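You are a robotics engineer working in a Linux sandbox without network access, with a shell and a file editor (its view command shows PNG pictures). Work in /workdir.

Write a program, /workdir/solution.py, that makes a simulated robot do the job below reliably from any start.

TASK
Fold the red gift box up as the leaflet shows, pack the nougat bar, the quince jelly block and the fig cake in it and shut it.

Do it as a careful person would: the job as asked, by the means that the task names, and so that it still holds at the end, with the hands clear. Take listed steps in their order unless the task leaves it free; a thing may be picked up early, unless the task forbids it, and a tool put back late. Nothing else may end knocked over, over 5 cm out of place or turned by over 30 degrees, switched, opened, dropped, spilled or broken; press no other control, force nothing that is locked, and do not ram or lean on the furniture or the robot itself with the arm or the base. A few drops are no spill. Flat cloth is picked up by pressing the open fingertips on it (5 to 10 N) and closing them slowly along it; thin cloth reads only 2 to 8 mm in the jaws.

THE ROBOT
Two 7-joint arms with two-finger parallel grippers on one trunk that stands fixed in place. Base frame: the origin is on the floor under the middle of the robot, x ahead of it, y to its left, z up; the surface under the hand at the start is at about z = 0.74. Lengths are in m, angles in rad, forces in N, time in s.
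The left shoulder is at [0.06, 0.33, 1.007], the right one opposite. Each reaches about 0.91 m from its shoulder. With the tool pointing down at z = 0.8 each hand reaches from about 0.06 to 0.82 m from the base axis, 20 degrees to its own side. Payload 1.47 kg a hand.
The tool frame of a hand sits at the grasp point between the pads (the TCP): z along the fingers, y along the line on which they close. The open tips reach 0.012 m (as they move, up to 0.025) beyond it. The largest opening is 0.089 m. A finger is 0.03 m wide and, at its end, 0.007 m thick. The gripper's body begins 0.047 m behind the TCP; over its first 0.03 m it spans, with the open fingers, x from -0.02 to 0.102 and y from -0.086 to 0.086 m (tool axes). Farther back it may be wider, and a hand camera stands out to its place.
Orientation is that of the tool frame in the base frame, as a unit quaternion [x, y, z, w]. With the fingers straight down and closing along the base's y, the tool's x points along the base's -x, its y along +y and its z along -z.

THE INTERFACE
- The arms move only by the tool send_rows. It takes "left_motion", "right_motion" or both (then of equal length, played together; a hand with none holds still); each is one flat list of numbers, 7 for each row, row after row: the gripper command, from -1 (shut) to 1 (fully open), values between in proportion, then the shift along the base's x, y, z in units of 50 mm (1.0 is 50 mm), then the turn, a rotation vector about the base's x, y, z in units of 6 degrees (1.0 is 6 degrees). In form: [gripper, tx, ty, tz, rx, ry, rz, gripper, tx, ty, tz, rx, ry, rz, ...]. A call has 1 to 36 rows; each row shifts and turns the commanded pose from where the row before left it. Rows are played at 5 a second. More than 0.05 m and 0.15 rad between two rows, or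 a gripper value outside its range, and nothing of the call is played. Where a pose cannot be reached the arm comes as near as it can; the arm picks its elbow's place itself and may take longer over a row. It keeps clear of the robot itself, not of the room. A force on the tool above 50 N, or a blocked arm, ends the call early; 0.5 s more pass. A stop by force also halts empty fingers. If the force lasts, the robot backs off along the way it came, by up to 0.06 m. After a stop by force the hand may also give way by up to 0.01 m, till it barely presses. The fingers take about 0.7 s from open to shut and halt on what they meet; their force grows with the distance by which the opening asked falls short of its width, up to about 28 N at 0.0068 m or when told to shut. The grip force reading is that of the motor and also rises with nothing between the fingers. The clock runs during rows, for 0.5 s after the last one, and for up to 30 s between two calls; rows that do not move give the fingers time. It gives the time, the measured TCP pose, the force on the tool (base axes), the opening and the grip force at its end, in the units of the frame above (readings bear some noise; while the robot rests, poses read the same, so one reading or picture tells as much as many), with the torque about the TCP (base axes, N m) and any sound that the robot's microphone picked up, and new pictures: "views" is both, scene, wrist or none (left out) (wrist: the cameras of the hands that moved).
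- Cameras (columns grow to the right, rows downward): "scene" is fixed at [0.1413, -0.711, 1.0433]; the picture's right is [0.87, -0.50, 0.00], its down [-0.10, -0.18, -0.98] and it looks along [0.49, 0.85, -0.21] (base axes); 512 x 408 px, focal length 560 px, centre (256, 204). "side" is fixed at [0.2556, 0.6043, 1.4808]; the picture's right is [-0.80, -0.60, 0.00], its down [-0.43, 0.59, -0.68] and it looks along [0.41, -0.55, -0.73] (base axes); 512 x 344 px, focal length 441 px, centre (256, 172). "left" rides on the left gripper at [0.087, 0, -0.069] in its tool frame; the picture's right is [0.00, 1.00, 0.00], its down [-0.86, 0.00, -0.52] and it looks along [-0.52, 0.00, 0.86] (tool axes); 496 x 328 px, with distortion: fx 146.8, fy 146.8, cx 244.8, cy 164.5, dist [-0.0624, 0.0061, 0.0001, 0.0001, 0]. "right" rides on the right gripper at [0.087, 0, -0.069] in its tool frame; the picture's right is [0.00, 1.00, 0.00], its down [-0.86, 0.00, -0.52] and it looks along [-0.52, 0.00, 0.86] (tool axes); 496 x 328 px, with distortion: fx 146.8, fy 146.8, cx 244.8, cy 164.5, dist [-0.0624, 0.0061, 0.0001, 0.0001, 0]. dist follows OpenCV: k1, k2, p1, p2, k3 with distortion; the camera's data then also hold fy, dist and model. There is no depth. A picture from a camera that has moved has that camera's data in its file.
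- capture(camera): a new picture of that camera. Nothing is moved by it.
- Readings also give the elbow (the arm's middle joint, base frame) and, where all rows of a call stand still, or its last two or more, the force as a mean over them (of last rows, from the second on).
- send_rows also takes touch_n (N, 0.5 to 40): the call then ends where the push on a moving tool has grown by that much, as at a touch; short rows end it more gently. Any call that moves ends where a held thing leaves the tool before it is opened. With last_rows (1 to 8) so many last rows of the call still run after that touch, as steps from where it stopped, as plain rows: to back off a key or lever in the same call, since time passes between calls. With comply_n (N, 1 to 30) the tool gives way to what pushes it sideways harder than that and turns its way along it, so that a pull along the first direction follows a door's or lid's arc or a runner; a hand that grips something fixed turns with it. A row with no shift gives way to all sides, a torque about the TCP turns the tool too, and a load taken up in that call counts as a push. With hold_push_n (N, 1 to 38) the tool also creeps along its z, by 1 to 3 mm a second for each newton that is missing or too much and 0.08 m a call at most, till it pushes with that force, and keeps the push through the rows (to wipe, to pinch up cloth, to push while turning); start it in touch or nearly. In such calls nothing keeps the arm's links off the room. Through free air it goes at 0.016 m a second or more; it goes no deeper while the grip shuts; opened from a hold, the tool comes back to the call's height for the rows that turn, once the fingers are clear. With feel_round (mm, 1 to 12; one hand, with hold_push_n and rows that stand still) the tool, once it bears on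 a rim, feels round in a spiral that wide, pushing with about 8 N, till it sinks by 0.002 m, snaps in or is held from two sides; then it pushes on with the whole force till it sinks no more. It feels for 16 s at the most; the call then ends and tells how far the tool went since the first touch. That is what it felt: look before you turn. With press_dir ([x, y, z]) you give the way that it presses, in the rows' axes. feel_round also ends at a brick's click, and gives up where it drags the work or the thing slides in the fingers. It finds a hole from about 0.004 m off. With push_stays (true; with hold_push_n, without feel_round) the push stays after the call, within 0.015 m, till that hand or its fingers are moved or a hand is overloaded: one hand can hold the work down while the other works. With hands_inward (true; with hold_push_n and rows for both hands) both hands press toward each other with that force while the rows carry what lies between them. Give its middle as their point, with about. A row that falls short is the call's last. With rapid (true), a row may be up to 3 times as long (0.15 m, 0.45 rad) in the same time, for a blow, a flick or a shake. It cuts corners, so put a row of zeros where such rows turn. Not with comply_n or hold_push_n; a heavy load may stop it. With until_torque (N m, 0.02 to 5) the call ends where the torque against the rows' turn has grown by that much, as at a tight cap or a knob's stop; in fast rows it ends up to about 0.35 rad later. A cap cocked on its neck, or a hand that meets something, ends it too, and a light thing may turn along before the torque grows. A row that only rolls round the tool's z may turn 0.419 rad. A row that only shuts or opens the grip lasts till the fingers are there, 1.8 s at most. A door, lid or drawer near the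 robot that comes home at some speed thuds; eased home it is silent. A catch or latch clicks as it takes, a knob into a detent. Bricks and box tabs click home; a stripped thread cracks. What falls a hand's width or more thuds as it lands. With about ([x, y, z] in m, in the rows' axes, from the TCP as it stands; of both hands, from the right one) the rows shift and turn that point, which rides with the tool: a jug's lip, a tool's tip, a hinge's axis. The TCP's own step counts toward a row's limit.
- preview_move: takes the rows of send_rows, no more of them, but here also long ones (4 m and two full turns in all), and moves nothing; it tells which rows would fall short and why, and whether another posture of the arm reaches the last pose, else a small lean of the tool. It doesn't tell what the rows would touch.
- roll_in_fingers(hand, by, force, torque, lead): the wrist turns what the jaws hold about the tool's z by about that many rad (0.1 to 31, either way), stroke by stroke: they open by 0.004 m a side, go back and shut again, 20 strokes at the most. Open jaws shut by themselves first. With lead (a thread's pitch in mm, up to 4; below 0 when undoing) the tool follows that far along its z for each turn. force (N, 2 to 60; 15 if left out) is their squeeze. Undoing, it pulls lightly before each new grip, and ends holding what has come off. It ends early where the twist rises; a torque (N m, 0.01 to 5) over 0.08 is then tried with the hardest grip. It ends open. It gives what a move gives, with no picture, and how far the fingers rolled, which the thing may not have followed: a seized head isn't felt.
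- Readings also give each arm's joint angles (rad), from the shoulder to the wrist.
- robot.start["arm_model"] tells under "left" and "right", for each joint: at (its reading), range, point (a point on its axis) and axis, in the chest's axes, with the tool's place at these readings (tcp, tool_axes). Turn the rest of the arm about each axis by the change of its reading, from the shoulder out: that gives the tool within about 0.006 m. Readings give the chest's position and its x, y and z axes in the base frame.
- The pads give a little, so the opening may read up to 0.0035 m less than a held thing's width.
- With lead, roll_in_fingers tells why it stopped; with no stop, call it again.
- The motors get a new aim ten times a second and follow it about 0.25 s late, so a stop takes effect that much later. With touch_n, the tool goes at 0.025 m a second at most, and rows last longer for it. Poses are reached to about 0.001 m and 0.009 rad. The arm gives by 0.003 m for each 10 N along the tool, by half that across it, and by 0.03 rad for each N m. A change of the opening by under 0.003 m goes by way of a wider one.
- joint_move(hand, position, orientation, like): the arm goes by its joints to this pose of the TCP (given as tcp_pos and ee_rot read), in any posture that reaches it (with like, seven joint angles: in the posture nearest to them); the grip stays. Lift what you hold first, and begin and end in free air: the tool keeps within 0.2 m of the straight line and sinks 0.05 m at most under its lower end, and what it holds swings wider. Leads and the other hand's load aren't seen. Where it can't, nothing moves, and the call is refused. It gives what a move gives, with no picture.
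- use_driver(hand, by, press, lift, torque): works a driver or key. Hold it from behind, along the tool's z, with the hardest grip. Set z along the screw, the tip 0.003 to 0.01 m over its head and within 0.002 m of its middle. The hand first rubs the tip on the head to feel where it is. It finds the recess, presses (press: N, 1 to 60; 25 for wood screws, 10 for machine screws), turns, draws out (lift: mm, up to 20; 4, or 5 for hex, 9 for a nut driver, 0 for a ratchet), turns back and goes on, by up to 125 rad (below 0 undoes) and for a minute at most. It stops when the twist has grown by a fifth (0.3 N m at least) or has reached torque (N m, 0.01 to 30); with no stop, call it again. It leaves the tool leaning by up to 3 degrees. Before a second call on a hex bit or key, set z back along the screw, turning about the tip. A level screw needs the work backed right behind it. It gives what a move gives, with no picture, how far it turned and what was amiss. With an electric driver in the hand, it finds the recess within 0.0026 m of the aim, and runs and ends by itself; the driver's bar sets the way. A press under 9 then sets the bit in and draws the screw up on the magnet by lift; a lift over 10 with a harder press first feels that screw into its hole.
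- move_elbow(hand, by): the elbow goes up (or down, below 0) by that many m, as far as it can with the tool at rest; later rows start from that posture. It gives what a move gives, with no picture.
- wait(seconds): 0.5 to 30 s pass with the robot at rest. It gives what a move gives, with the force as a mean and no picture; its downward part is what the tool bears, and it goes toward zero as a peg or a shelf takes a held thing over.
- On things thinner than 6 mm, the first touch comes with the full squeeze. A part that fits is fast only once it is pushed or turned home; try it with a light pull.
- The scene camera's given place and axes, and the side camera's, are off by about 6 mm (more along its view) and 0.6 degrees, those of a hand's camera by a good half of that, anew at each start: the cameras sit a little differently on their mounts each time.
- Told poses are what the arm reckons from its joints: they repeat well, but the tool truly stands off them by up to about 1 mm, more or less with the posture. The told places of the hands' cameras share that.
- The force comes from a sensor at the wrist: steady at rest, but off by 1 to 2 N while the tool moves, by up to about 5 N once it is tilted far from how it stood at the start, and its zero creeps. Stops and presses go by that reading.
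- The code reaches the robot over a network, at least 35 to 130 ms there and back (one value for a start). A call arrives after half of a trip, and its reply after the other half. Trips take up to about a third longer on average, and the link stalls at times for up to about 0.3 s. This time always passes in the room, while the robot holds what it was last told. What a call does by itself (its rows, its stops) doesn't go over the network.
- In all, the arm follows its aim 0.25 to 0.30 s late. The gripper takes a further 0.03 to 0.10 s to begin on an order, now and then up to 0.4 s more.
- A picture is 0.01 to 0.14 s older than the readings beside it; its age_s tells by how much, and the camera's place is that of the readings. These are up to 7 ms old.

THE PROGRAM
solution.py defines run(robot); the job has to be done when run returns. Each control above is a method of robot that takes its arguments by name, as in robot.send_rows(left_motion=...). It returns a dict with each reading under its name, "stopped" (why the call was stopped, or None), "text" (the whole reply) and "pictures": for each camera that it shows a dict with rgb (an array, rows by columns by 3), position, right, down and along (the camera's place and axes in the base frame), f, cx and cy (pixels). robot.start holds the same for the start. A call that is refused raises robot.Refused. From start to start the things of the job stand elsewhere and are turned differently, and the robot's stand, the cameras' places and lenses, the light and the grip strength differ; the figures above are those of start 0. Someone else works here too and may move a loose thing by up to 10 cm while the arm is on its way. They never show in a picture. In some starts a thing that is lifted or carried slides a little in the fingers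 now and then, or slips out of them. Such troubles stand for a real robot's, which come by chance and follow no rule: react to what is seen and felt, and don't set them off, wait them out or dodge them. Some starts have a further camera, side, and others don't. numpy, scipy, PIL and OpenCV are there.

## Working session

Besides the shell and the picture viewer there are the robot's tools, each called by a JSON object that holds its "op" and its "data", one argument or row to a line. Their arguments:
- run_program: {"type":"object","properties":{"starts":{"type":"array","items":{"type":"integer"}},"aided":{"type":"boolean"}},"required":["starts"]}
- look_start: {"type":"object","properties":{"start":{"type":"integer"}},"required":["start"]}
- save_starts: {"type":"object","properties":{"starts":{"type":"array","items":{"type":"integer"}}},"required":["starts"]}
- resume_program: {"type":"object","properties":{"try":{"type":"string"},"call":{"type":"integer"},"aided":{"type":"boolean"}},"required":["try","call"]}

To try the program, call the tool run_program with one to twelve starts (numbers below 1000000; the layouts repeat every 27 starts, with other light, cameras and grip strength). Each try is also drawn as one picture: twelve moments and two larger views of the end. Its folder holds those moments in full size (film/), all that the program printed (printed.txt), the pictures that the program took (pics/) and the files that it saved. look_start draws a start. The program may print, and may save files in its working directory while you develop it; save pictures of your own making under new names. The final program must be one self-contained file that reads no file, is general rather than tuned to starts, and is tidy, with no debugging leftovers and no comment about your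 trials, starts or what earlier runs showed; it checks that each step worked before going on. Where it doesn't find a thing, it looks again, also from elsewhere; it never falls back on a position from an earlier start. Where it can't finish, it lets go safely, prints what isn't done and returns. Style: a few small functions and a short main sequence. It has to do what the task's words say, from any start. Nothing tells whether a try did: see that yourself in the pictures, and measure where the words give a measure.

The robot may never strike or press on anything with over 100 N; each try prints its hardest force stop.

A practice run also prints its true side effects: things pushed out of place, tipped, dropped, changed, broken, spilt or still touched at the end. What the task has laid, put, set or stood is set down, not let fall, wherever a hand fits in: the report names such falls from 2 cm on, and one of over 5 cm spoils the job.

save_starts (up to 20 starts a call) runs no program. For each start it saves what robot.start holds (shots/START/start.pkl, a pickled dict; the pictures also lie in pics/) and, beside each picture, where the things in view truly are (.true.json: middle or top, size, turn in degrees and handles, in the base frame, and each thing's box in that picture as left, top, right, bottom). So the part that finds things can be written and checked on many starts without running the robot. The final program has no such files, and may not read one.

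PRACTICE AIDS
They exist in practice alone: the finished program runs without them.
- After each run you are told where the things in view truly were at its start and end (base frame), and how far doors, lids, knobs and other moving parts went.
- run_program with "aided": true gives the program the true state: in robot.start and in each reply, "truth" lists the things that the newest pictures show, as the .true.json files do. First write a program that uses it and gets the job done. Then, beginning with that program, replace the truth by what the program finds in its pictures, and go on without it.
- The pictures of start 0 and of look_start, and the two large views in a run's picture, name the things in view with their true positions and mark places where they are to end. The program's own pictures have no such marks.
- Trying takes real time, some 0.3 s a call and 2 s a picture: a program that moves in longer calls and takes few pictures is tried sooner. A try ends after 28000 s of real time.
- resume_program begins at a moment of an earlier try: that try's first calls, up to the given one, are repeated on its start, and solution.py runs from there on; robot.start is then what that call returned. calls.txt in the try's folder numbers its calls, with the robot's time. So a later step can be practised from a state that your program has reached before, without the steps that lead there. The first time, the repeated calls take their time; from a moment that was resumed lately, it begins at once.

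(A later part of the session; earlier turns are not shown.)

```bash
cd /workdir; cat src/steps.py
```

```text
from top import *

PAD = 15.0
FINGER = 5.0
HALF_X, HALF_Y = 83.25, 46.5
WALL = 62.5
OUT, BACK, FRONT = np.array([1, 0]), np.array([0, 1]), np.array([0, -1])


class Edge:
    """The upright plane across a crease: r runs outward along `out` from the box's middle, z up."""
    gap = OPEN

    def __init__(self, hand, box, out, along=0.0):
        self.hand, self.frame, self.out = hand, box.of(hand), out
        self.base = np.abs(out[::-1]) * along
        self.turn = 0 if out[0] else 270
        self.sign = 1 if out[1] < 0 else -1

    def at(self, gap, finger=1, back=0.0):
        return 0, self.sign * finger * (gap / 2 + back), tip_reach(gap)

    def pose(self, r, z, lean=3, gap=OPEN, finger=1, back=0.0):
        """Puts the tip's edge of the outer (1) or inner (-1) finger on r, z."""
        return self.frame.pose([*(self.base + self.out * r), z], self.out * lean, self.turn, self.at(gap, finger, back))

    def where(self, gap=OPEN, finger=1):
        q = self.hand.where(self.frame, self.at(gap, finger))
        return np.array([q[:2] @ self.out, q[2]])

    def vector(self, r, z):
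        return self.frame.axes @ [*(self.out * r), z]


class Blade(Edge):
    """The same plane, worked with the flat side of the shut fingers."""
    gap = 0

    def pose(self, r, z, lean=0):
        return self.frame.pose([*(self.base + self.out * r), z], self.out * lean, 270, self.at())

    def at(self, *_):
        return -PAD, 0, TIP


def hold(hand, box, spot, lean, turn=0, force=30):
    """Pins the card to the table with the shut fingertips."""
    frame = box.of(hand)
    down = attitude(frame.pose([0, 0, 0], lean, turn)).as_matrix()[2]
    low = CARD + PAD * abs(down[0]) + FINGER * abs(down[1])
    hand.fly(frame.pose([*spot, 130], lean, turn), frame.pose([*spot, low + 5], lean, turn), gap=0)
    if not hand.touch(frame.pose([*spot, low - 5], lean, turn), 3, 1.5):
        return False
    press = dict(hold_push_n=force, push_stays=True, press_dir=[0, 0, -1])
    hand.go(rest=4, **press)
    for _ in range(2):
        side = hand.read('wrist_force') * [1, 1, 0]
        if np.linalg.norm(side) > 3:
            hand.go(hand.shifted(side / 2.2), step=1.5, rest=1, **press)
    return hand.read('wrist_force')[2] > force / 2


def pry(edge, end, length, top, force=10):
    """Lifts a flat flap by friction on its rim, far enough that it stays off the table."""
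    hand = edge.hand
    hand.fly(edge.pose(end + 7, 120), edge.pose(end + 7, 5), gap=edge.gap)
    hand.touch(edge.pose(end + 7, -2))
    z = edge.where()[1] + 0.3
    hand.go(edge.pose(end + 5, z))
    if not hand.touch(edge.pose(end - 7, z), 1.5):
        return False

    def push(angle):
        return dict(hold_push_n=force, push_stays=True, press_dir=list(edge.vector(-cd(angle), -sd(angle))))

    hand.go(rest=4, **push(4))
    for a, b in (0, 12), (12, 30), (30, top):
        arc = [edge.vector(length * (cd(k) - cd(a)), length * (sd(k) - sd(a))) for k in np.linspace(a, b, 6)[1:]]
        hand.go(*map(hand.shifted, arc), **push((a + b) / 2))
    r, z = edge.where()
    hand.go(edge.pose(r + 14, z - 6), edge.pose(end + 8, z - 16), step=5)
    hand.sync()
    return True


def lid_chain(back, lid, tuck):
    """Side view: the tuck flap's crease, and the directions in which lid and flap run."""
    a = np.cumsum([back - 90, lid, tuck])
    runs = np.c_[-sd(a), cd(a)]
    return np.array([HALF_Y, CARD / 2]) + [62.9, 89.6] @ runs[:2], runs[1], runs[2]


def swing(edge, angles, last, back_to=None):
    """Swings back wall, lid and tuck flap up together by the flap's rim. The pad only ever slides outward on them,
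    since friction toward the box would bend the lid's crease."""
    corner, _, run = lid_chain(*angles)
    rim = corner + 56 * run + spin(-90) @ run * CARD / 2 - [HALF_Y, 0]
    radius, first, under = np.hypot(*rim), np.degrees(np.arctan2(rim[1], rim[0])), min(rim[1] - 3, 28)

    def pose(a):
        b = min(a, 60)
        r = radius - np.interp(b - first, [0, 1, 20, 50], [1.5, 3.5, 2.5, 1]) + (a - b) / 14
        y, z = spin(a - b) @ (r * cd(b), r * sd(b) - under)
        return edge.pose(HALF_Y + y, max(z, 3))

    start = pose(first - 5 * (rim[1] > 50)) + np.r_[edge.vector(9, 0), 0, 0, 0]
    edge.hand.fly(start + [0, 0, 70, 0, 0, 0], start)
    edge.hand.go(*map(pose, np.r_[first - 5 * (rim[1] > 50), first, np.linspace(first + 1, last, int(last - first) // 4)]), step=15)
    if back_to:
        edge.hand.go(*map(pose, np.linspace(last, back_to, 8)), pose(back_to) + np.r_[edge.vector(25, 0), 0, 0, 0], step=15)


def wall_pose(edge, a, lean=3, gap=OPEN):
    """The outer fingertip on the outside of a long wall that stands at the angle a."""
    if a <= 90:
        return edge.pose(HALF_Y + WALL * cd(a) + 1.5 * sd(a), max(3, WALL * sd(a) - 14.5), lean, gap)
    return edge.pose(HALF_Y + 48 * cd(a) + 1.5 * sd(a), 1.5 + 48 * sd(a) - 1.5 * cd(a), lean, gap)


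def overfold(edge, lean, gap, most=154):
    """Presses a long wall far past upright and keeps it there, so that it springs back to upright."""
    hand = edge.hand
    hand.go(*[wall_pose(edge, a, lean, gap) for a in np.linspace(136, most, 4)], step=2)
    hand.rig.wait(20)


def fold_front(edge):
    hand = edge.hand
    hand.fly(edge.pose(118, 70), edge.pose(113, 3))
    hand.go(*[wall_pose(edge, a) for a in np.linspace(20, 132, 14)], step=10)
    overfold(edge, 3, OPEN)
    hand.go(*[wall_pose(edge, a) for a in np.linspace(140, 76, 8)], step=10)
    hand.go(hand.shifted(edge.vector(10, 0)))
    hand.rise(200)


def fold_back(edge, angles):
    hand = edge.hand
    swing(edge, angles, 142)
    PEEK(hand, 'swung')
    start = edge.where()
    hand.go(edge.pose(*start, 35))
    hand.follow([(edge.pose(*start, 35, gap), gap) for gap in np.linspace(OPEN, 0, 10)])
    hand.go(wall_pose(edge, 130, 30, 0), step=10)
    overfold(edge, 30, 0, 152)
    hand.go(wall_pose(edge, 130, 30, 0), edge.pose(*start, 35, 0), step=10)
    hand.go(*[edge.pose(HALF_Y + 185 * cd(a), 185 * sd(a), np.interp(a, [70, 135], [10, 35]), 0) for a in range(130, 59, -10)], step=15)
    hand.rise(280)


PINCH = [(-4, 14.5, 37), (6, 14.5, 37), (12, 8.5, 31), (16, 5.5, 28), (20, 4.5, 23), (23, 3, 19), (25, 3, 15.5)]


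class Flap:
    """A side flap of a standing panel; face is the way along y that the panel's outside looks."""
    lean = 60

    def __init__(self, hand, box, hinge, face, height):
        self.hand, self.frame, self.hinge, self.face, self.height = hand, box.of(hand), np.array(hinge), face, height
        self.away = np.r_[self.frame.axes @ [70, 0, 30], 0, 0, 0]

    def behind(self, a, radius, clear):
        return self.hinge + radius * np.array([cd(a), -self.face * sd(a)]) + clear * np.array([sd(a), self.face * cd(a)])

    def low(self, a, clear=1.5):
        """The lower corner of the shut fingers on the flap."""
        face, yaw = self.face, max(a - 35, 0) * (self.face > 0)
        return self.frame.pose([*self.behind(a, 34, clear), self.height - 24], spin(-yaw) @ (self.lean, 0),
                               90 + face * 25 + yaw, (-PAD, -face * FINGER, TIP))

    def high(self, a, radius, gap=0, clear=1.5):
        """The upper corner of the inner finger on the flap."""
        at = PAD, -self.face * (gap / 2 + FINGER * np.interp(a, [60, 90], [1, 0])), tip_reach(gap)
        return self.frame.pose([*self.behind(a, radius, clear), self.height], (self.lean, 0), 90, at)

    def astride(self, depth, outside, gap):
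        return self.frame.pose([*(self.hinge + [-depth, self.face * outside]), self.height], (self.lean, 0), 90,
                               (PAD, self.face * gap / 2, tip_reach(gap)))

    def approach(self, start):
        self.hand.fly(start + self.away + [0, 0, 80, 0, 0, 0], start + self.away, start, gap=0)

    def pinch(self, a, radius, tight):
        """Presses the half-folded flap nearly flat on its panel, so that it springs back to a right angle."""
        hand, stages = self.hand, [k for k in PINCH if k[2] >= tight + 3] + [(25, 3, tight)]
        hand.follow([(self.high(a, radius, gap), gap) for gap in np.linspace(0, PINCH[0][2], 5)[1:]])
        hand.go(self.astride(*stages[0]), self.astride(*stages[1]), step=5)
        hand.follow([(self.astride(*k), k[2]) for k in stages[1:]])
        hand.rig.wait(12)
        LOG('pinch', hand.read('finger_gap') * 1000, hand.read('grasp_force'), hand.read('wrist_force'))
        hand.follow([(self.astride(depth, 3, gap), gap) for depth, _, gap in stages[:1:-1]])
        hand.go(self.astride(-25, 3, hand.gap), step=6)
        hand.go(hand.pose + self.away)


def fold_ear(hand, box, face):
    """Pushing low down keeps the wall from leaning over, which would jam the ear on the floor."""
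    ear = Flap(hand, box, (80, face * HALF_Y), face, 35)
    ear.approach(ear.low(0, 22))
    hand.go(*map(ear.low, range(0, 71 if face > 0 else 61, 10)), ear.high(70, 24), step=5)
    ear.pinch(70, 24, 12)


def fold_wing(hand, box, lid):
    wing = Flap(hand, box, (72, 44.5 - 38 * sd(lid + 2)), 1, 102)
    wing.approach(wing.high(0, 42, 0, 26))
    hand.go(*[wing.high(a, 42 - a / 16) for a in range(0, 81, 10)], step=5)
    wing.pinch(80, 37, 17.5)


def raise_wall(blade):
    """Swings the side wall up against the ears and irons the narrow top flat, so that both its creases will fold."""
    hand = blade.hand

    def arc(radius, a, lean=0, under=0):
        return blade.pose(HALF_X + radius * cd(a), radius * sd(a) - under, lean)

    hand.fly(blade.pose(226, 100), blade.pose(226, 12), gap=0)
    hand.go(blade.pose(222, 4), blade.pose(210, 4), step=8)
    hand.go(*[arc(np.interp(a, [10, 40, 100], [127, 122, 112]), a, 0, np.interp(a, [10, 60, 100], [16, 12, 0]))
              for a in range(10, 101, 10)], step=8)
    hand.go(arc(112, 70, 10), arc(112, 45, 25), arc(105, 35, 32), arc(79, 36, 32), step=15)
    hand.go(*[arc(79, a, (88 - a) * 0.6) for a in range(40, 89, 8)], step=5)
    for k in (78, 77), (72, 73), (67, 69), (66, 61):
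        hand.go(blade.pose(*k), step=2)
    hand.go(blade.pose(68, 75), blade.pose(110, 100), blade.pose(150, 120), blade.pose(160, 160), step=12)


DOWN = dict(press_dir=[0, 0, -1])


def clamp(hand, box, place, wide=56):
    """Takes the front wall between the pads, draws the box to the place and bears down on it there."""
    def pose(y, z):
        return box.of(hand).pose([26, y, z], (33, -3), 270)

    hand.fly(pose(-54, 130), pose(-54, 42), gap=wide)
    hand.follow([(pose(-48.5 - gap / 10, 42), gap) for gap in np.linspace(wide, 0, 9)])
    hand.go(rest=2)
    if not 1 < hand.read('finger_gap') * 1000 < 5:
        return unclamp(hand)
    box.state[:3] = place
    hand.go(pose(-48.5, 42), step=6, turn=2)
    hand.go(rest=4, hold_push_n=16, push_stays=True, **DOWN)
    return True


def unclamp(hand):
    hand.sync()
    hand.go(gap=30, rest=3)
    hand.rise(170)


ROLL = [(150, 80), (62, 76), (38, 66)]
CURL = [(39, 58), (40, 52), (42, 46), (44, 40), (46, 34), (48, 28), (50, 23), (52, 18), (53, 14), (54, 12)]


def roll_wall(hand, box):
    """Rolls the inner half of the side wall over the ears, pinches it to them and presses its tab home; True if that clicked.
    The pinch is low and rises a little, as pads that drag downward would jam the tab on the floor."""
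    frame, clicks = box.of(hand), hand.rig.clicks

    def inner(x, z, gap):
        return frame.pose([x, 3, z], (0, -30), 0, (PAD, gap / 2, tip_reach(gap)))

    def astride(*way):
        hand.follow([(inner(x, z, 86 - x), 86 - x) for x, z in way])

    def pressed(gap):
        hand.go(inner(80, 14, 0), gap=gap, rest=2)
        hand.go(rest=6, hold_push_n=22, push_stays=True, **DOWN)
        TAB(hand, f'press{gap}')
        return hand.rig.clicks > clicks

    hand.fly(inner(170, 150, 60), inner(*ROLL[0], 60), gap=60)
    hand.go(*[inner(*k, 60) for k in ROLL[1:]], step=5)
    hand.follow([(inner(x, z, min(96 - x, 120 - 1.6 * x)), min(96 - x, 120 - 1.6 * x)) for x, z in CURL])
    for _ in range(3):
        astride(*np.linspace((57, 12), (75, 13.5), 7))
        hand.go(inner(80, 14, 0), gap=0, rest=2)
        TAB(hand, 'pinched')
        if hand.read('finger_gap') * 1000 > 25:
            break
        if hand.rig.clicks > clicks or any(map(pressed, (8, 11, 5, 14))):
            pressed(11.5)
            break
        astride((70, 12), (66, 12), (63, 12), (60, 12))
    hand.go(inner(70, 14, 20), gap=20, rest=1)
    hand.go(inner(70, 100, 20), step=15)
    return hand.rig.clicks > clicks


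def steady(hand, box, force=28):
    """Bears down on the top of the side wall with one fingertip, clear of the lid's way."""
    frame = box.of(hand)

    def pose(z):
        return frame.pose([81, -14, z], (30, 0), 0, (0, 10, tip_reach(20)))

    hand.fly(pose(110) + np.r_[frame.axes @ [30, 0, 0], 0, 0, 0], pose(72), gap=20)
    met = hand.touch(pose(60), 3, 1.5)
    hand.go(rest=5, hold_push_n=force, push_stays=True, **DOWN)
    return met


def fold_tuck(hand, box, back, lid, tuck, most=125):
    """Takes the tuck flap by its side edge with a level hand and rolls it about its crease."""
    frame = box.of(hand)

    def pose(angle, x=54):
        corner, _, run = lid_chain(back, lid, angle)
        return frame.pose([x, *(corner + 31 * run)], (90, 0), 360 - back - lid - angle)

    hand.fly(pose(tuck, 150), pose(tuck), gap=36)
    hand.go(gap=0, rest=3)
    LOG('tuck grip', hand.read('finger_gap') * 1000)
    hand.go(*map(pose, np.linspace(tuck, most, 25)[1:]), turn=6)
    hand.rig.wait(15)
    hand.go(*map(pose, np.linspace(most, 76, 9)[1:]), turn=6)
    hand.go(gap=16, rest=2)
    hand.go(pose(76, 150), step=15)


CLOSING = [(30, 78, 40), (38, 98, 40), (48, 111, 40), (58, 113, 40), (68, 105, 35)]


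def shut(hand, box, back, lid, tuck, wide=60):
    """One fingertip lowers the lid while the other keeps the tuck flap bent, until the flap is behind the front wall."""
    frame = box.of(hand)

    def astride(back, lid, tuck, reach):
        corner, up, run = lid_chain(back, lid, tuck)
        front = corner + reach * run + spin(-90) @ run * CARD / 2
        corner = corner + spin(-90) @ up * CARD / 2 - front
        rear = corner - up * (corner @ up + np.sqrt(wide ** 2 - corner @ corner + (corner @ up) ** 2))
        return frame.pose([8, *(front + rear / 2)], (0, np.degrees(np.arctan2(-rear[1], rear[0]))), 270, (0, 0, tip_reach(wide)))

    def on_lid(angle, radius, lean=0, gap=wide):
        corner, up, _ = lid_chain(90, angle, 0)
        return frame.pose([8, *(corner - (89.6 - radius) * up + spin(-90) @ up * CARD / 2)], (0, lean), 270, (0, -gap / 2, tip_reach(gap)))

    way = np.array([(back, lid + 4, tuck - 14, 40)] + [(91, *k) for k in CLOSING])
    first = astride(*way[0])
    hand.fly(*[first + np.r_[frame.axes @ d, 0, 0, 0] for d in ([130, 0, 50], [50, 5, 25], [0, 5, 12])], gap=OPEN)
    hand.go(first)
    hand.go(gap=wide, rest=2)
    PEEK(hand, 'astride')
    for a, b in zip(way, way[1:]):
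        hand.go(*[astride(*k) for k in np.linspace(a, b, 5)[1:]], step=6)
        PEEK(hand, b)
    hand.go(on_lid(72, 52), on_lid(76, 56), step=4)
    PEEK(hand, 76)
    hand.other.rise(170)
    PEEK(hand, 'free')
    hand.go(on_lid(82, 56), on_lid(88, 56), step=4)
    PEEK(hand, 88)
    hand.rise(170)
    PEEK(hand, 'up')


def press_lid(hand, box):
    """Presses the lid home; True if it then lies level with the walls."""
    frame = box.of(hand)

    def pose(z):
        return frame.pose([0, -22, z], turn=270)

    hand.fly(pose(160), pose(72 + 67 * sd(max(90 - box['lid'], 0)) + 8), gap=0)
    hand.touch(pose(62), 4, 2)
    hand.go(rest=5, hold_push_n=10, push_stays=True, **DOWN)
    hand.rig.wait(8)
    height = hand.where(frame)[2]
    PEEK(hand, height)
    hand.rise(170)
    return height < 68.5
```

```bash
cd /workdir; cat src/top.py src/carry.py
```

```text
from see import *

SWEET_HIGH = 16.0
SWEETS = {'nougat bar': (105, 30), 'quince jelly block': (56, 38), 'fig cake': (56, 40)}
COLOUR = {'nougat bar': (0, -1.5, 3), 'quince jelly block': (0.3, 2.3, -1.7), 'fig cake': (-3, 3, 0)}
SIDE_SHOWN = {'nougat bar': 0, 'quince jelly block': SWEET_HIGH, 'fig cake': SWEET_HIGH}


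class Top:
    """The views merged into one picture from above, of the plane at height z; colours are relative to the table's."""

    def __init__(self, views, middle, half, step, z=SWEET_HIGH / 2):
        self.views, self.step, self.corner = views, step, np.subtract(middle, half)
        self.xy = np.dstack(np.mgrid[0:2 * half[0]:step, 0:2 * half[1]:step]) + self.corner
        layers = []
        for view in views:
            pixels = view.pixels(np.dstack([self.xy, np.full(self.xy.shape[:2], TABLE + z)]))
            layers.append(np.ma.array(np.log(sample(view.rgb, pixels) + 8) - view.wood, mask=np.dstack([sample(view.clear, pixels) == 0] * 3)))
        merged = np.ma.median(np.ma.stack(layers), 0)
        self.log, self.seen = merged.filled(-2).astype('f4'), ~np.ma.getmaskarray(merged)[..., 0]
        self.warm, self.yellow = np.moveaxis(-np.diff(self.log), 2, 0)

    def paint(self, shapes, margin=0):
        mask = np.ones(self.xy.shape[:2], 'u1')
        for shape in shapes:
            cv2.fillPoly(mask, [np.round((shape - self.corner)[:, ::-1] / self.step).astype('i4')], 0)
        return cv2.distanceTransform(mask, cv2.DIST_L2, 5) <= margin / self.step

    def mean(self, image, yaw, size, at=(0, 0)):
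        """The image's mean over a rectangle that is turned by yaw, for every place."""
        n = int((np.hypot(*size) / 2 + np.hypot(*at)) / self.step) + 1
        inside = np.abs(np.dstack(np.mgrid[-n:n + 1, -n:n + 1]) * self.step @ spin(yaw) - at) - np.divide(size, 2)
        kernel = np.clip(0.5 - inside / self.step, 0, 1).prod(2)
        return cv2.filter2D(image.astype('f4'), -1, kernel / kernel.sum(), borderType=cv2.BORDER_REPLICATE)


def outline_contrast(views, name, places):
    """For each place, how sharply the sweet's colour ends at the four sides of a sweet that would lie there."""
    corners = rectangle(np.zeros(3), SWEETS[name])
    points = np.vstack([np.linspace(a, b, 10)[1:-1] for a, b in zip(corners, np.roll(corners, -1, 0))]) @ [1, 1j]
    turn = np.exp(1j * np.radians(places[:, 2:]))
    points, out = places[:, :2] @ [[1], [1j]] + turn * points, turn * np.repeat([1, -1j, -1, 1j], 8)
    total, count = 0, 0
    for view in views:
        near = ((view.place[:2] @ [1, 1j] - points) / out).real > 0
        z = TABLE + SWEET_HIGH - near * SIDE_SHOWN[name]
        step = out * max(2, np.linalg.norm(view.place - [*places[0, :2], TABLE]) / 90)
        inner, outer = (view.pixels(np.dstack([p.real, p.imag, z])) for p in (points - step, points + step))
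        change = (np.log(sample(view.rgb, inner) + 15) - np.log(sample(view.rgb, outer) + 15)) @ COLOUR[name]
        clear = sample(view.clear, outer)
        total, count = total + (np.tanh(change) * clear).reshape(-1, 4, 8).sum(2), count + clear.reshape(-1, 4, 8).sum(2)
    sides = (total + 0.3) / (count + 1.5)
    return (sides.mean(1) + sides.min(1)) / 2


def sharpen(views, name, place):
    for far, swing in (8, 40), (3, 10), (1, 3):
        places = place + np.mgrid[-4:5, -4:5, -4:5].reshape(3, -1).T * [far, far, swing] / 4
        scores = outline_contrast(views, name, places)
        place = places[scores.argmax()]
    return scores.max(), place


def find_sweet(top, name):
    """Picks out patches of the sweet's colour and size; returns x, y and the bearing of the best outlined one, or None."""
    size, found = np.array(SWEETS[name]), [(0.22, None)]
    like = top.seen & {'nougat bar': (np.abs(top.warm + 0.03) < 0.25) & (top.yellow < -0.08) & (top.log[..., 2] > -0.3),
                       'quince jelly block': (top.yellow > 0.25) & (top.warm < 0.4), 'fig cake': top.warm < -0.18}[name]
    yaws = np.arange(0, 180, 15)
    patches = np.array([1.6 * top.mean(like, yaw, size) - 1.2 * top.mean(like, yaw, size + 20) for yaw in yaws])
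    for _ in range(12):
        k, i, j = np.unravel_index(patches.argmax(), patches.shape)
        if patches[k, i, j] < 0.3:
            break
        for yaw in yaws[k], yaws[k] + 90:
            contrast, place = sharpen(top.views, name, np.r_[top.xy[i, j], yaw])
            found.append((contrast * patches[k, i, j], place))
        patches[:, np.linalg.norm(top.xy - top.xy[i, j], axis=2) < 45] = 0
    top.found = sorted(found, key=lambda pair: -pair[0])
    return max(found, key=lambda pair: pair[0])[1]


def rectangle(place, size):
    return np.array([(1, 1), (1, -1), (-1, -1), (-1, 1)]) * np.divide(size, 2) @ spin(place[2]).T + place[:2]


def footprint(place):
    return [np.array(panel[3]) @ spin(place[2]).T + place[:2] for panel in PANELS.values()]


def table_edge(views, blank, axis, middle, half):
    """The x or y at which the table's top begins; it is lighter and yellower than what lies round it."""
    top = Top(views, middle, half, 2, 0)
    tone, covered, places = (np.moveaxis(a, axis, 0) for a in (top.log @ [1, 2, -1], top.paint(footprint(blank), 10), top.xy[..., axis]))
    return places[3 + np.ma.median(np.ma.array(tone[6:] - tone[:-6], mask=covered[3:-3]), 1).argmax(), 0]


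def shoulder(side):
    return np.array([60, -330 * side])


class Table:
    """What lies on the table round the flat blank, and where there is room."""

    def __init__(self, views, blank):
        top = Top(views, blank[:2], (320, 320), 4)
        ring = top.paint(footprint(blank), 50) & ~top.paint(footprint(blank), 10)
        for name in NAMES.values():
            own = [view for view in views if view.name == name]
            seen = Top(own, blank[:2], (320, 320), 4)
            own[0].wood += np.median(seen.log[ring & seen.seen], 0)
        self.top = top = Top(views, (610, 0), (290, 540), 2)
        self.blank = top.paint(footprint(blank), 8)
        self.sweets, self.lost = {name: find_sweet(top, name) for name in SWEETS}, set()
        light = top.log[..., 1] - cv2.medianBlur(np.clip(top.log[..., 1] * 50 + 150, 0, 255).astype('u1'), 25) / 50 + 3
        bare = (np.abs(cv2.blur(top.warm, (3, 3))) < 0.09) & (np.abs(cv2.blur(top.yellow, (3, 3))) < 0.13) & (light > -0.3)
        bare |= self.blank | top.paint(self.shapes(), 12)
        parts = cv2.connectedComponents(cv2.morphologyEx(bare.astype('u1'), cv2.MORPH_OPEN, np.ones((9, 9), 'u1')))[1]
        self.front = table_edge(views, blank, 0, (390, blank[1]), (90, 280))
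        right = table_edge(views, blank, 1, (580, -330), (160, 110))
        self.bare = (parts == np.median(parts[self.blank])) & (top.xy[..., 0] > self.front)
        # The lid points away from the robot, and the end of the tuck flap is just within one hand's reach.
        self.work_place = np.array([max(470, self.front + 70), np.clip(blank[1], 70, 100) if right > -335 else -70, -90])

    def shapes(self, but=None):
        return [rectangle(place, SWEETS[name]) for name, place in self.sweets.items() if name != but and place is not None]

    def rims(self, but):
        return np.vstack([np.zeros((0, 2))] + [rim(shape)[:, :2] for shape in self.shapes(but)])

    def cluttered(self, points):
        return 1 - sample(self.bare.astype('f4'), ((points - self.top.corner) / self.top.step)[None, :, ::-1]).mean()

    def spot(self, name, views):
        """Finds a sweet again near its last place. A faint outline, as under glare, counts if it is just where it was."""
        last = self.sweets[name]
        contrast, place = sharpen(views, name, last)
        if contrast < (0.17 if np.linalg.norm((place - last) * [1, 1, 0.7]) < 5 else 0.38):
            place = find_sweet(Top(views, last[:2], (170, 170), 2), name)
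        if place is not None:
            self.sweets[name] = place
        return place

    def seek(self, rig, name):
        """Makes sure that a place is known for the sweet, if need be from new surveys."""
        last = self.sweets[name]
        if last is not None and name not in self.lost:
            return last
        for height, near in (280, last is not None), (320, False):
            for hand in rig.hands:
                hand.rise(height)
            area = (last[:2], (200, 200)) if near else ((610, 0), (290, 480))
            self.sweets[name] = find_sweet(Top(survey(rig, height), *area, 2), name)
            if self.sweets[name] is not None:
                self.lost.discard(name)
                return self.sweets[name]
        raise Unfinished(f'finding the {name}')

    def route(self, start, goal):
        """Places along which the blank slides: so far in that the nearer finger stays on the table, round, and across."""
        yaws = np.linspace(start[2], goal[2], int(abs(goal[2] - start[2])) // 3 + 2)
        turning = [(max(goal[0], self.front + 6 + 150 * abs(sd(65.5 - abs(wrap(yaw, 180))))), start[1], yaw) for yaw in yaws]
        return np.vstack([np.linspace(start, turning[0], 4), turning, np.linspace(turning[-1], goal, 4)])

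    def lane(self, start, goal):
        """What the blank sweeps on its way to the goal, and where fingers come down beside it there."""
        shapes = [shape for place in self.route(start, goal) for shape in footprint(place) + [rectangle(place, (290, 130))]]
        shapes += [rectangle((*(goal[:2] + spin(goal[2]) @ at), goal[2]), size)
                   for at, size in (((0, -15), (520, 50)), ((0, 70), (110, 420)))]
        return self.top.paint(shapes, 14)

    def room(self, name, lane, side):
        """The nearest spot for a sweet that is off the lane and within easy reach."""
        top, place, size = self.top, self.sweets[name], np.array(SWEETS[name])
        taken = lane | ~self.bare | top.paint(self.shapes(name), 22) | (top.xy[..., 0] < max(self.front + 15, 400))
        near = np.linalg.norm(top.xy - place[:2], axis=2) + 3 * np.maximum(np.linalg.norm(top.xy - shoulder(side), axis=2) - 620, 0)
        near[np.linalg.norm(top.xy - shoulder(side), axis=2) > 690] = np.inf
        spots = []
        for yaw in 0, 45, 90, 135:
            cost = near + 1e5 * top.mean(taken, yaw, size + 8) + 600 * top.mean(taken, yaw, size + 40)
            spots.append((cost.min(), *top.xy.reshape(-1, 2)[cost.argmin()], yaw))
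        return np.array(min(spots)[1:])
from steps import *

BULK = np.array(block((-47, 24), (-30, 30), [-110]) + block((-16, 16), (-85, 85), [-60]) + list(HOUSING))
LIFT = 45


def stretch(hand, pose):
    """How far the wrist is from the shoulder."""
    return np.linalg.norm(pose[:3] + attitude(pose).apply([0, 0, -270]) - [*shoulder(hand.side), 1007])


def twist(hand, pose):
    """How far the wrist is turned inward from having the camera face the shoulder."""
    ahead, aside = pose[:2] - shoulder(hand.side)
    return (180 - pose[5] + np.degrees(np.arctan2(aside, ahead))) * hand.side


class Grasp:
    """A way to take a sweet: along its length (0) or width (1), with the hand pitched toward its camera."""

    def __init__(self, hand, box, table, name, jaws, pitch, depth=13):
        self.hand, self.box, self.table, self.name = hand, box, table, name
        self.jaws, self.pitch, self.width = jaws, pitch, SWEETS[name][jaws]
        self.z = max(SWEET_HIGH - depth, 3 + PAD * abs(sd(pitch)))

    def pose(self, place, above=0):
        return Frame(*place).pose([0, 0, self.z + above], (self.pitch, 0), 270, (0, 0, tip_reach(self.width)))

    def strain(self, place):
        """How ill it suits the arm and the surroundings; the place's third figure is the camera's bearing."""
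        pose = self.pose(place)
        bulk = (pose[:3] + attitude(pose).apply(BULK))[:, :2]
        tips = rectangle(place, (30, self.width + 34))
        box = np.linalg.norm(bulk[:, None] - self.box.raised()[:, :2], axis=2).min(initial=99)
        others = np.linalg.norm(tips[:, None] - self.table.rims(self.name), axis=2).min(initial=99)
        turn = twist(self.hand, pose)
        return (max(stretch(self.hand, pose) - 670, 0) + 2 * max(15 - turn, turn - 320, 0) + abs(self.pitch) / 3 + 3 * max(35 - box, 0)
                + 3 * max(15 - others, 0) + 20 * self.table.cluttered(bulk))

    def aim(self, place):
        """The best of the bearings at which the jaws fit a sweet at this place, and its strain."""
        first = (place[2] + 90 * (1 - self.jaws)) % 180
        return min(((self.strain(p), p) for p in (np.r_[place[:2], first + 180 * k] for k in range(-2, 4))), key=lambda pair: pair[0])

    def take(self):
        """Looks at the sweet twice on the way down, takes it gently and lifts it; False if it was not there or is not held."""
        hand, table = self.hand, self.table
        aim = self.aim(table.sweets[self.name])[1]
        hand.rise(130)
        hand.unwind(self.pose(aim)[5], 0.5 * (twist(hand, self.pose(aim)) < (170 if self.jaws else 270)))
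        for above in 120, 50:
            hand.fly(self.pose(aim, above), gap=OPEN, rest=1)
            place = table.spot(self.name, [View(hand)])
            if place is None:
                table.lost.add(self.name)
            if place is None or np.linalg.norm(place[:2] - aim[:2]) > 20:
                return False
            aim = np.r_[place[:2], aim[2] + wrap(place[2] + 90 * (1 - self.jaws) - aim[2], 180)]
        hand.go(self.pose(aim, 20), gap=self.width + 20, rest=1)
        if hand.touch(self.pose(aim), 3, 3):
            return False
        for gap in self.width + np.arange(3.5, -1.4, -1.2):
            hand.go(gap=gap, rest=3)
            if hand.read('grasp_force') > 1.8:
                break
        hand.loaded = True
        return self.carry(self.pose(aim, LIFT), step=10)

    def carry(self, *way, step=20):
        """Moves on with the sweet; if it is lost on the way, it is looked for where the hand then is."""
        held = self.hand.go(*way, step=step) and self.hand.read('grasp_force') > 0.8
        self.table.sweets[self.name] = np.r_[self.hand.pose[:2], self.hand.pose[5] + 90 * (1 - self.jaws)]
        return held

    def let_go(self, wider=20):
        self.hand.loaded = False
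        self.hand.go(gap=self.width + wider, rest=3)

    def carry_round(self, end):
        """Carries the sweet to the pose; if the box's lid stands, by a way that leaves the hand room to turn."""
        frame = self.box.of(self.hand)

        def beside(pose):
            x, y, _ = frame.local(pose[:3])
            return np.r_[frame.point([max(x, 250), y, 0])[:2], pose[2:]]

        return self.carry(*([beside(self.hand.pose), beside(end)] if len(self.box.raised()) else []), end)

    def shift(self, goal):
        aim = self.aim(goal)[1]
        if self.take() and self.carry_round(self.pose(aim, LIFT)) and self.carry(self.pose(aim, 1), step=8):
            self.table.sweets[self.name] = goal
        self.let_go()
        self.hand.rise(90)

    def lay_in(self, lean, turn, way, wider):
        """Carries the sweet round the side of the box and lowers it along the way, as far as the hand fits."""
        hand, box = self.hand, self.box

        def pose(q):
            return box.of(hand).pose(q, lean, turn, (0, 0, tip_reach(self.width)))

        if not (self.carry_round(pose([250, -10, self.z + LIFT])) and self.carry(pose([170, *way[0][1:]]))):
            return self.let_go()
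        box.measure(hand.other)
        if not self.carry(*map(pose, way[:-1]), step=15):
            return self.let_go(wider)
        hand.touch(pose(way[-1]), 4.5, 2)
        LOG('laid', hand.where(box.of(hand), (0, 0, tip_reach(self.width))), hand.read('wrist_force'))
        self.let_go(wider)
        hand.go(*map(pose, way[-2::-1]), pose(np.add(way[0], [0, -10, 30])), step=15, rest=1)
        self.table.sweets[self.name] = np.r_[box.of(hand).point(way[-1])[:2], box.place[2]]
        self.table.spot(self.name, [View(hand)])


def best(grasps, *places):
    return min(((sum(grasp.aim(place)[0] for place in places), grasp) for grasp in grasps), key=lambda pair: pair[0])


def shift(hand, box, table, name, goal):
    grasps = [Grasp(hand, box, table, name, jaws, pitch, 11) for jaws in (1, 0) for pitch in range(-36, 37, 12) if SWEETS[name][jaws] < 60]
    best(grasps, table.sweets[name], goal)[1].shift(goal)


def packed(box, place):
    return place is not None and (np.abs((place[:2] - box.place[:2]) @ spin(box.place[2])) < [65, 42]).all()


def handy_place(grasps, frame, table, name):
    """A free place beside the box from which the sweet is easily taken for packing."""
    def cost(place):
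        others = np.linalg.norm(table.rims(name) - place[:2], axis=1).min(initial=99)
        return best(grasps, place)[0] + 1000 * table.cluttered(rim(rectangle(place, np.add(SWEETS[name], 30)))[:, :2]) + 10 * max(60 - others, 0)

    return min((np.r_[frame.point([x, y, 0])[:2], yaw] for x in (200, 240) for y in range(-20, 200, 50) for yaw in range(0, 180, 30)), key=cost)


def pack(rig, box, table, name):
    """The bar lies along the front; the two small sweets lie behind it, left and right of the middle."""
    place = table.seek(rig, name)
    if packed(box, place):
        return True
    hand, bar = rig.nearest(place - box.place), SWEETS[name][0] > 60
    grasps = [Grasp(hand, box, table, name, 1, pitch, 8) for pitch in (-12, 0, 12, 20)] if bar else [Grasp(hand, box, table, name, 0, 16)]
    strain, grasp = best(grasps, place)
    LOG('pack', name, hand.name, strain, grasp.pitch)
    handy = handy_place(grasps, box.of(hand), table, name) if strain > 38 else place
    small = [box.of(hand).local([*other[:2], 0])[0] for key, other in table.sweets.items() if SWEETS[key][0] < 60 and packed(box, other)]
    x = -35 * np.sign(small[0]) if small else 30
    if best(grasps, handy)[0] < strain - 5:
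        shift(hand, box, table, name, handy)
    elif not grasp.take():
        grasp.let_go()
    elif bar:
        grasp.lay_in((grasp.pitch, -5), 270, [(0, -40, 95), (0, -20, 78), (0, -16, 54), (0, -16, 42), (0, -16, 30)], 5)
    else:
        grasp.lay_in((-12 * np.sign(x), -16), 0, [(x, -10, 100), (x * 0.8, -5, 60), (x * 0.9, 23, 38), (x, 23, 30), (x, 23, 21 if small else 13)], 6)
    stand_by(hand, box)
    box.measure(*rig.hands)
    return name not in table.lost and packed(box, table.sweets[name])


def stand_by(hand, box):
    """Takes the hand up and to its own side of the box, from where its camera sees it."""
    hand.rise(130)
    x, y, _ = hand.where(box.of(hand))
    hand.go(np.r_[box.of(hand).point([max(x, 200), y, 200]), 0, 0, hand.pose[5]], gap=OPEN)
    box.ready(hand)


def corner_pose(hand, place, corner, clear, z):
    """The shut fingers in an inner corner of the blank's outline; far out, the hand leans toward the robot."""
    c, s = abs(sd(place[2])), abs(cd(place[2]))
    x, y = place[:2] + spin(place[2]) @ (corner * (np.array([122 + PAD * c + FINGER * s, 47 + PAD * s + FINGER * c]) + clear))
    lean = np.clip((np.linalg.norm([x, y] - shoulder(hand.side)) - 650) / 4, 0, 25)
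    return ROOM.of(hand).pose([-y * hand.side, x, z], (0, -lean), 270, (0, 0, TIP + FINGER * sd(lean)))


def slide(rig, box, table, goal):
    """Cages the blank between two opposite inner corners of its outline and slides it, a quarter turn at the most."""
    quarter = (box.place[2] + np.clip(goal[2] - box.place[2], -4, 4)) // 90
    yaw = np.clip(goal[2], 90 * quarter, 90 * quarter + 90)
    goal = goal if yaw == goal[2] else table.route(box.place, np.r_[goal[:2], yaw])[-4]
    corner = np.array([1, -1 if quarter % 2 else 1])
    corner = corner * np.sign((spin(box.place[2]) @ (corner * [137, 62]))[1])

    def cage(place, clear, heights):
        return [corner_pose(hand, place, -hand.side * corner, clear, z) for hand, z in zip(rig.hands, np.resize(heights, 2))]

    for hand, pose in zip(rig.hands, cage(box.place, 8, 150)):
        hand.unwind(pose[5])
    rig.both([cage(box.place, 8, 150), cage(box.place, 8, 70)], rest=1)
    if box.measure(*rig.hands) < 20:
        rig.both([cage(box.place, 8, 15), cage(box.place, 8, 5)], step=12)
        felt = [hand.where(ROOM)[2] - 1 - FINGER * sd(abs(pose[3])) if hand.touch(pose) else 0.9 for hand, pose in zip(rig.hands, cage(box.place, 8, -3))]
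        LOG('felt', *felt)
        way = table.route(box.place, goal)
        if max(felt) < 1 and rig.both([cage(place, 2, felt) for place in way] + [cage(way[-1], 7, felt)], step=10):
            box.state[:3] = way[-1]
    rig.both([[np.r_[hand.pose[:2], TABLE + 175, hand.pose[3:]] for hand in rig.hands]], rest=1)
    box.measure(*rig.hands)
```

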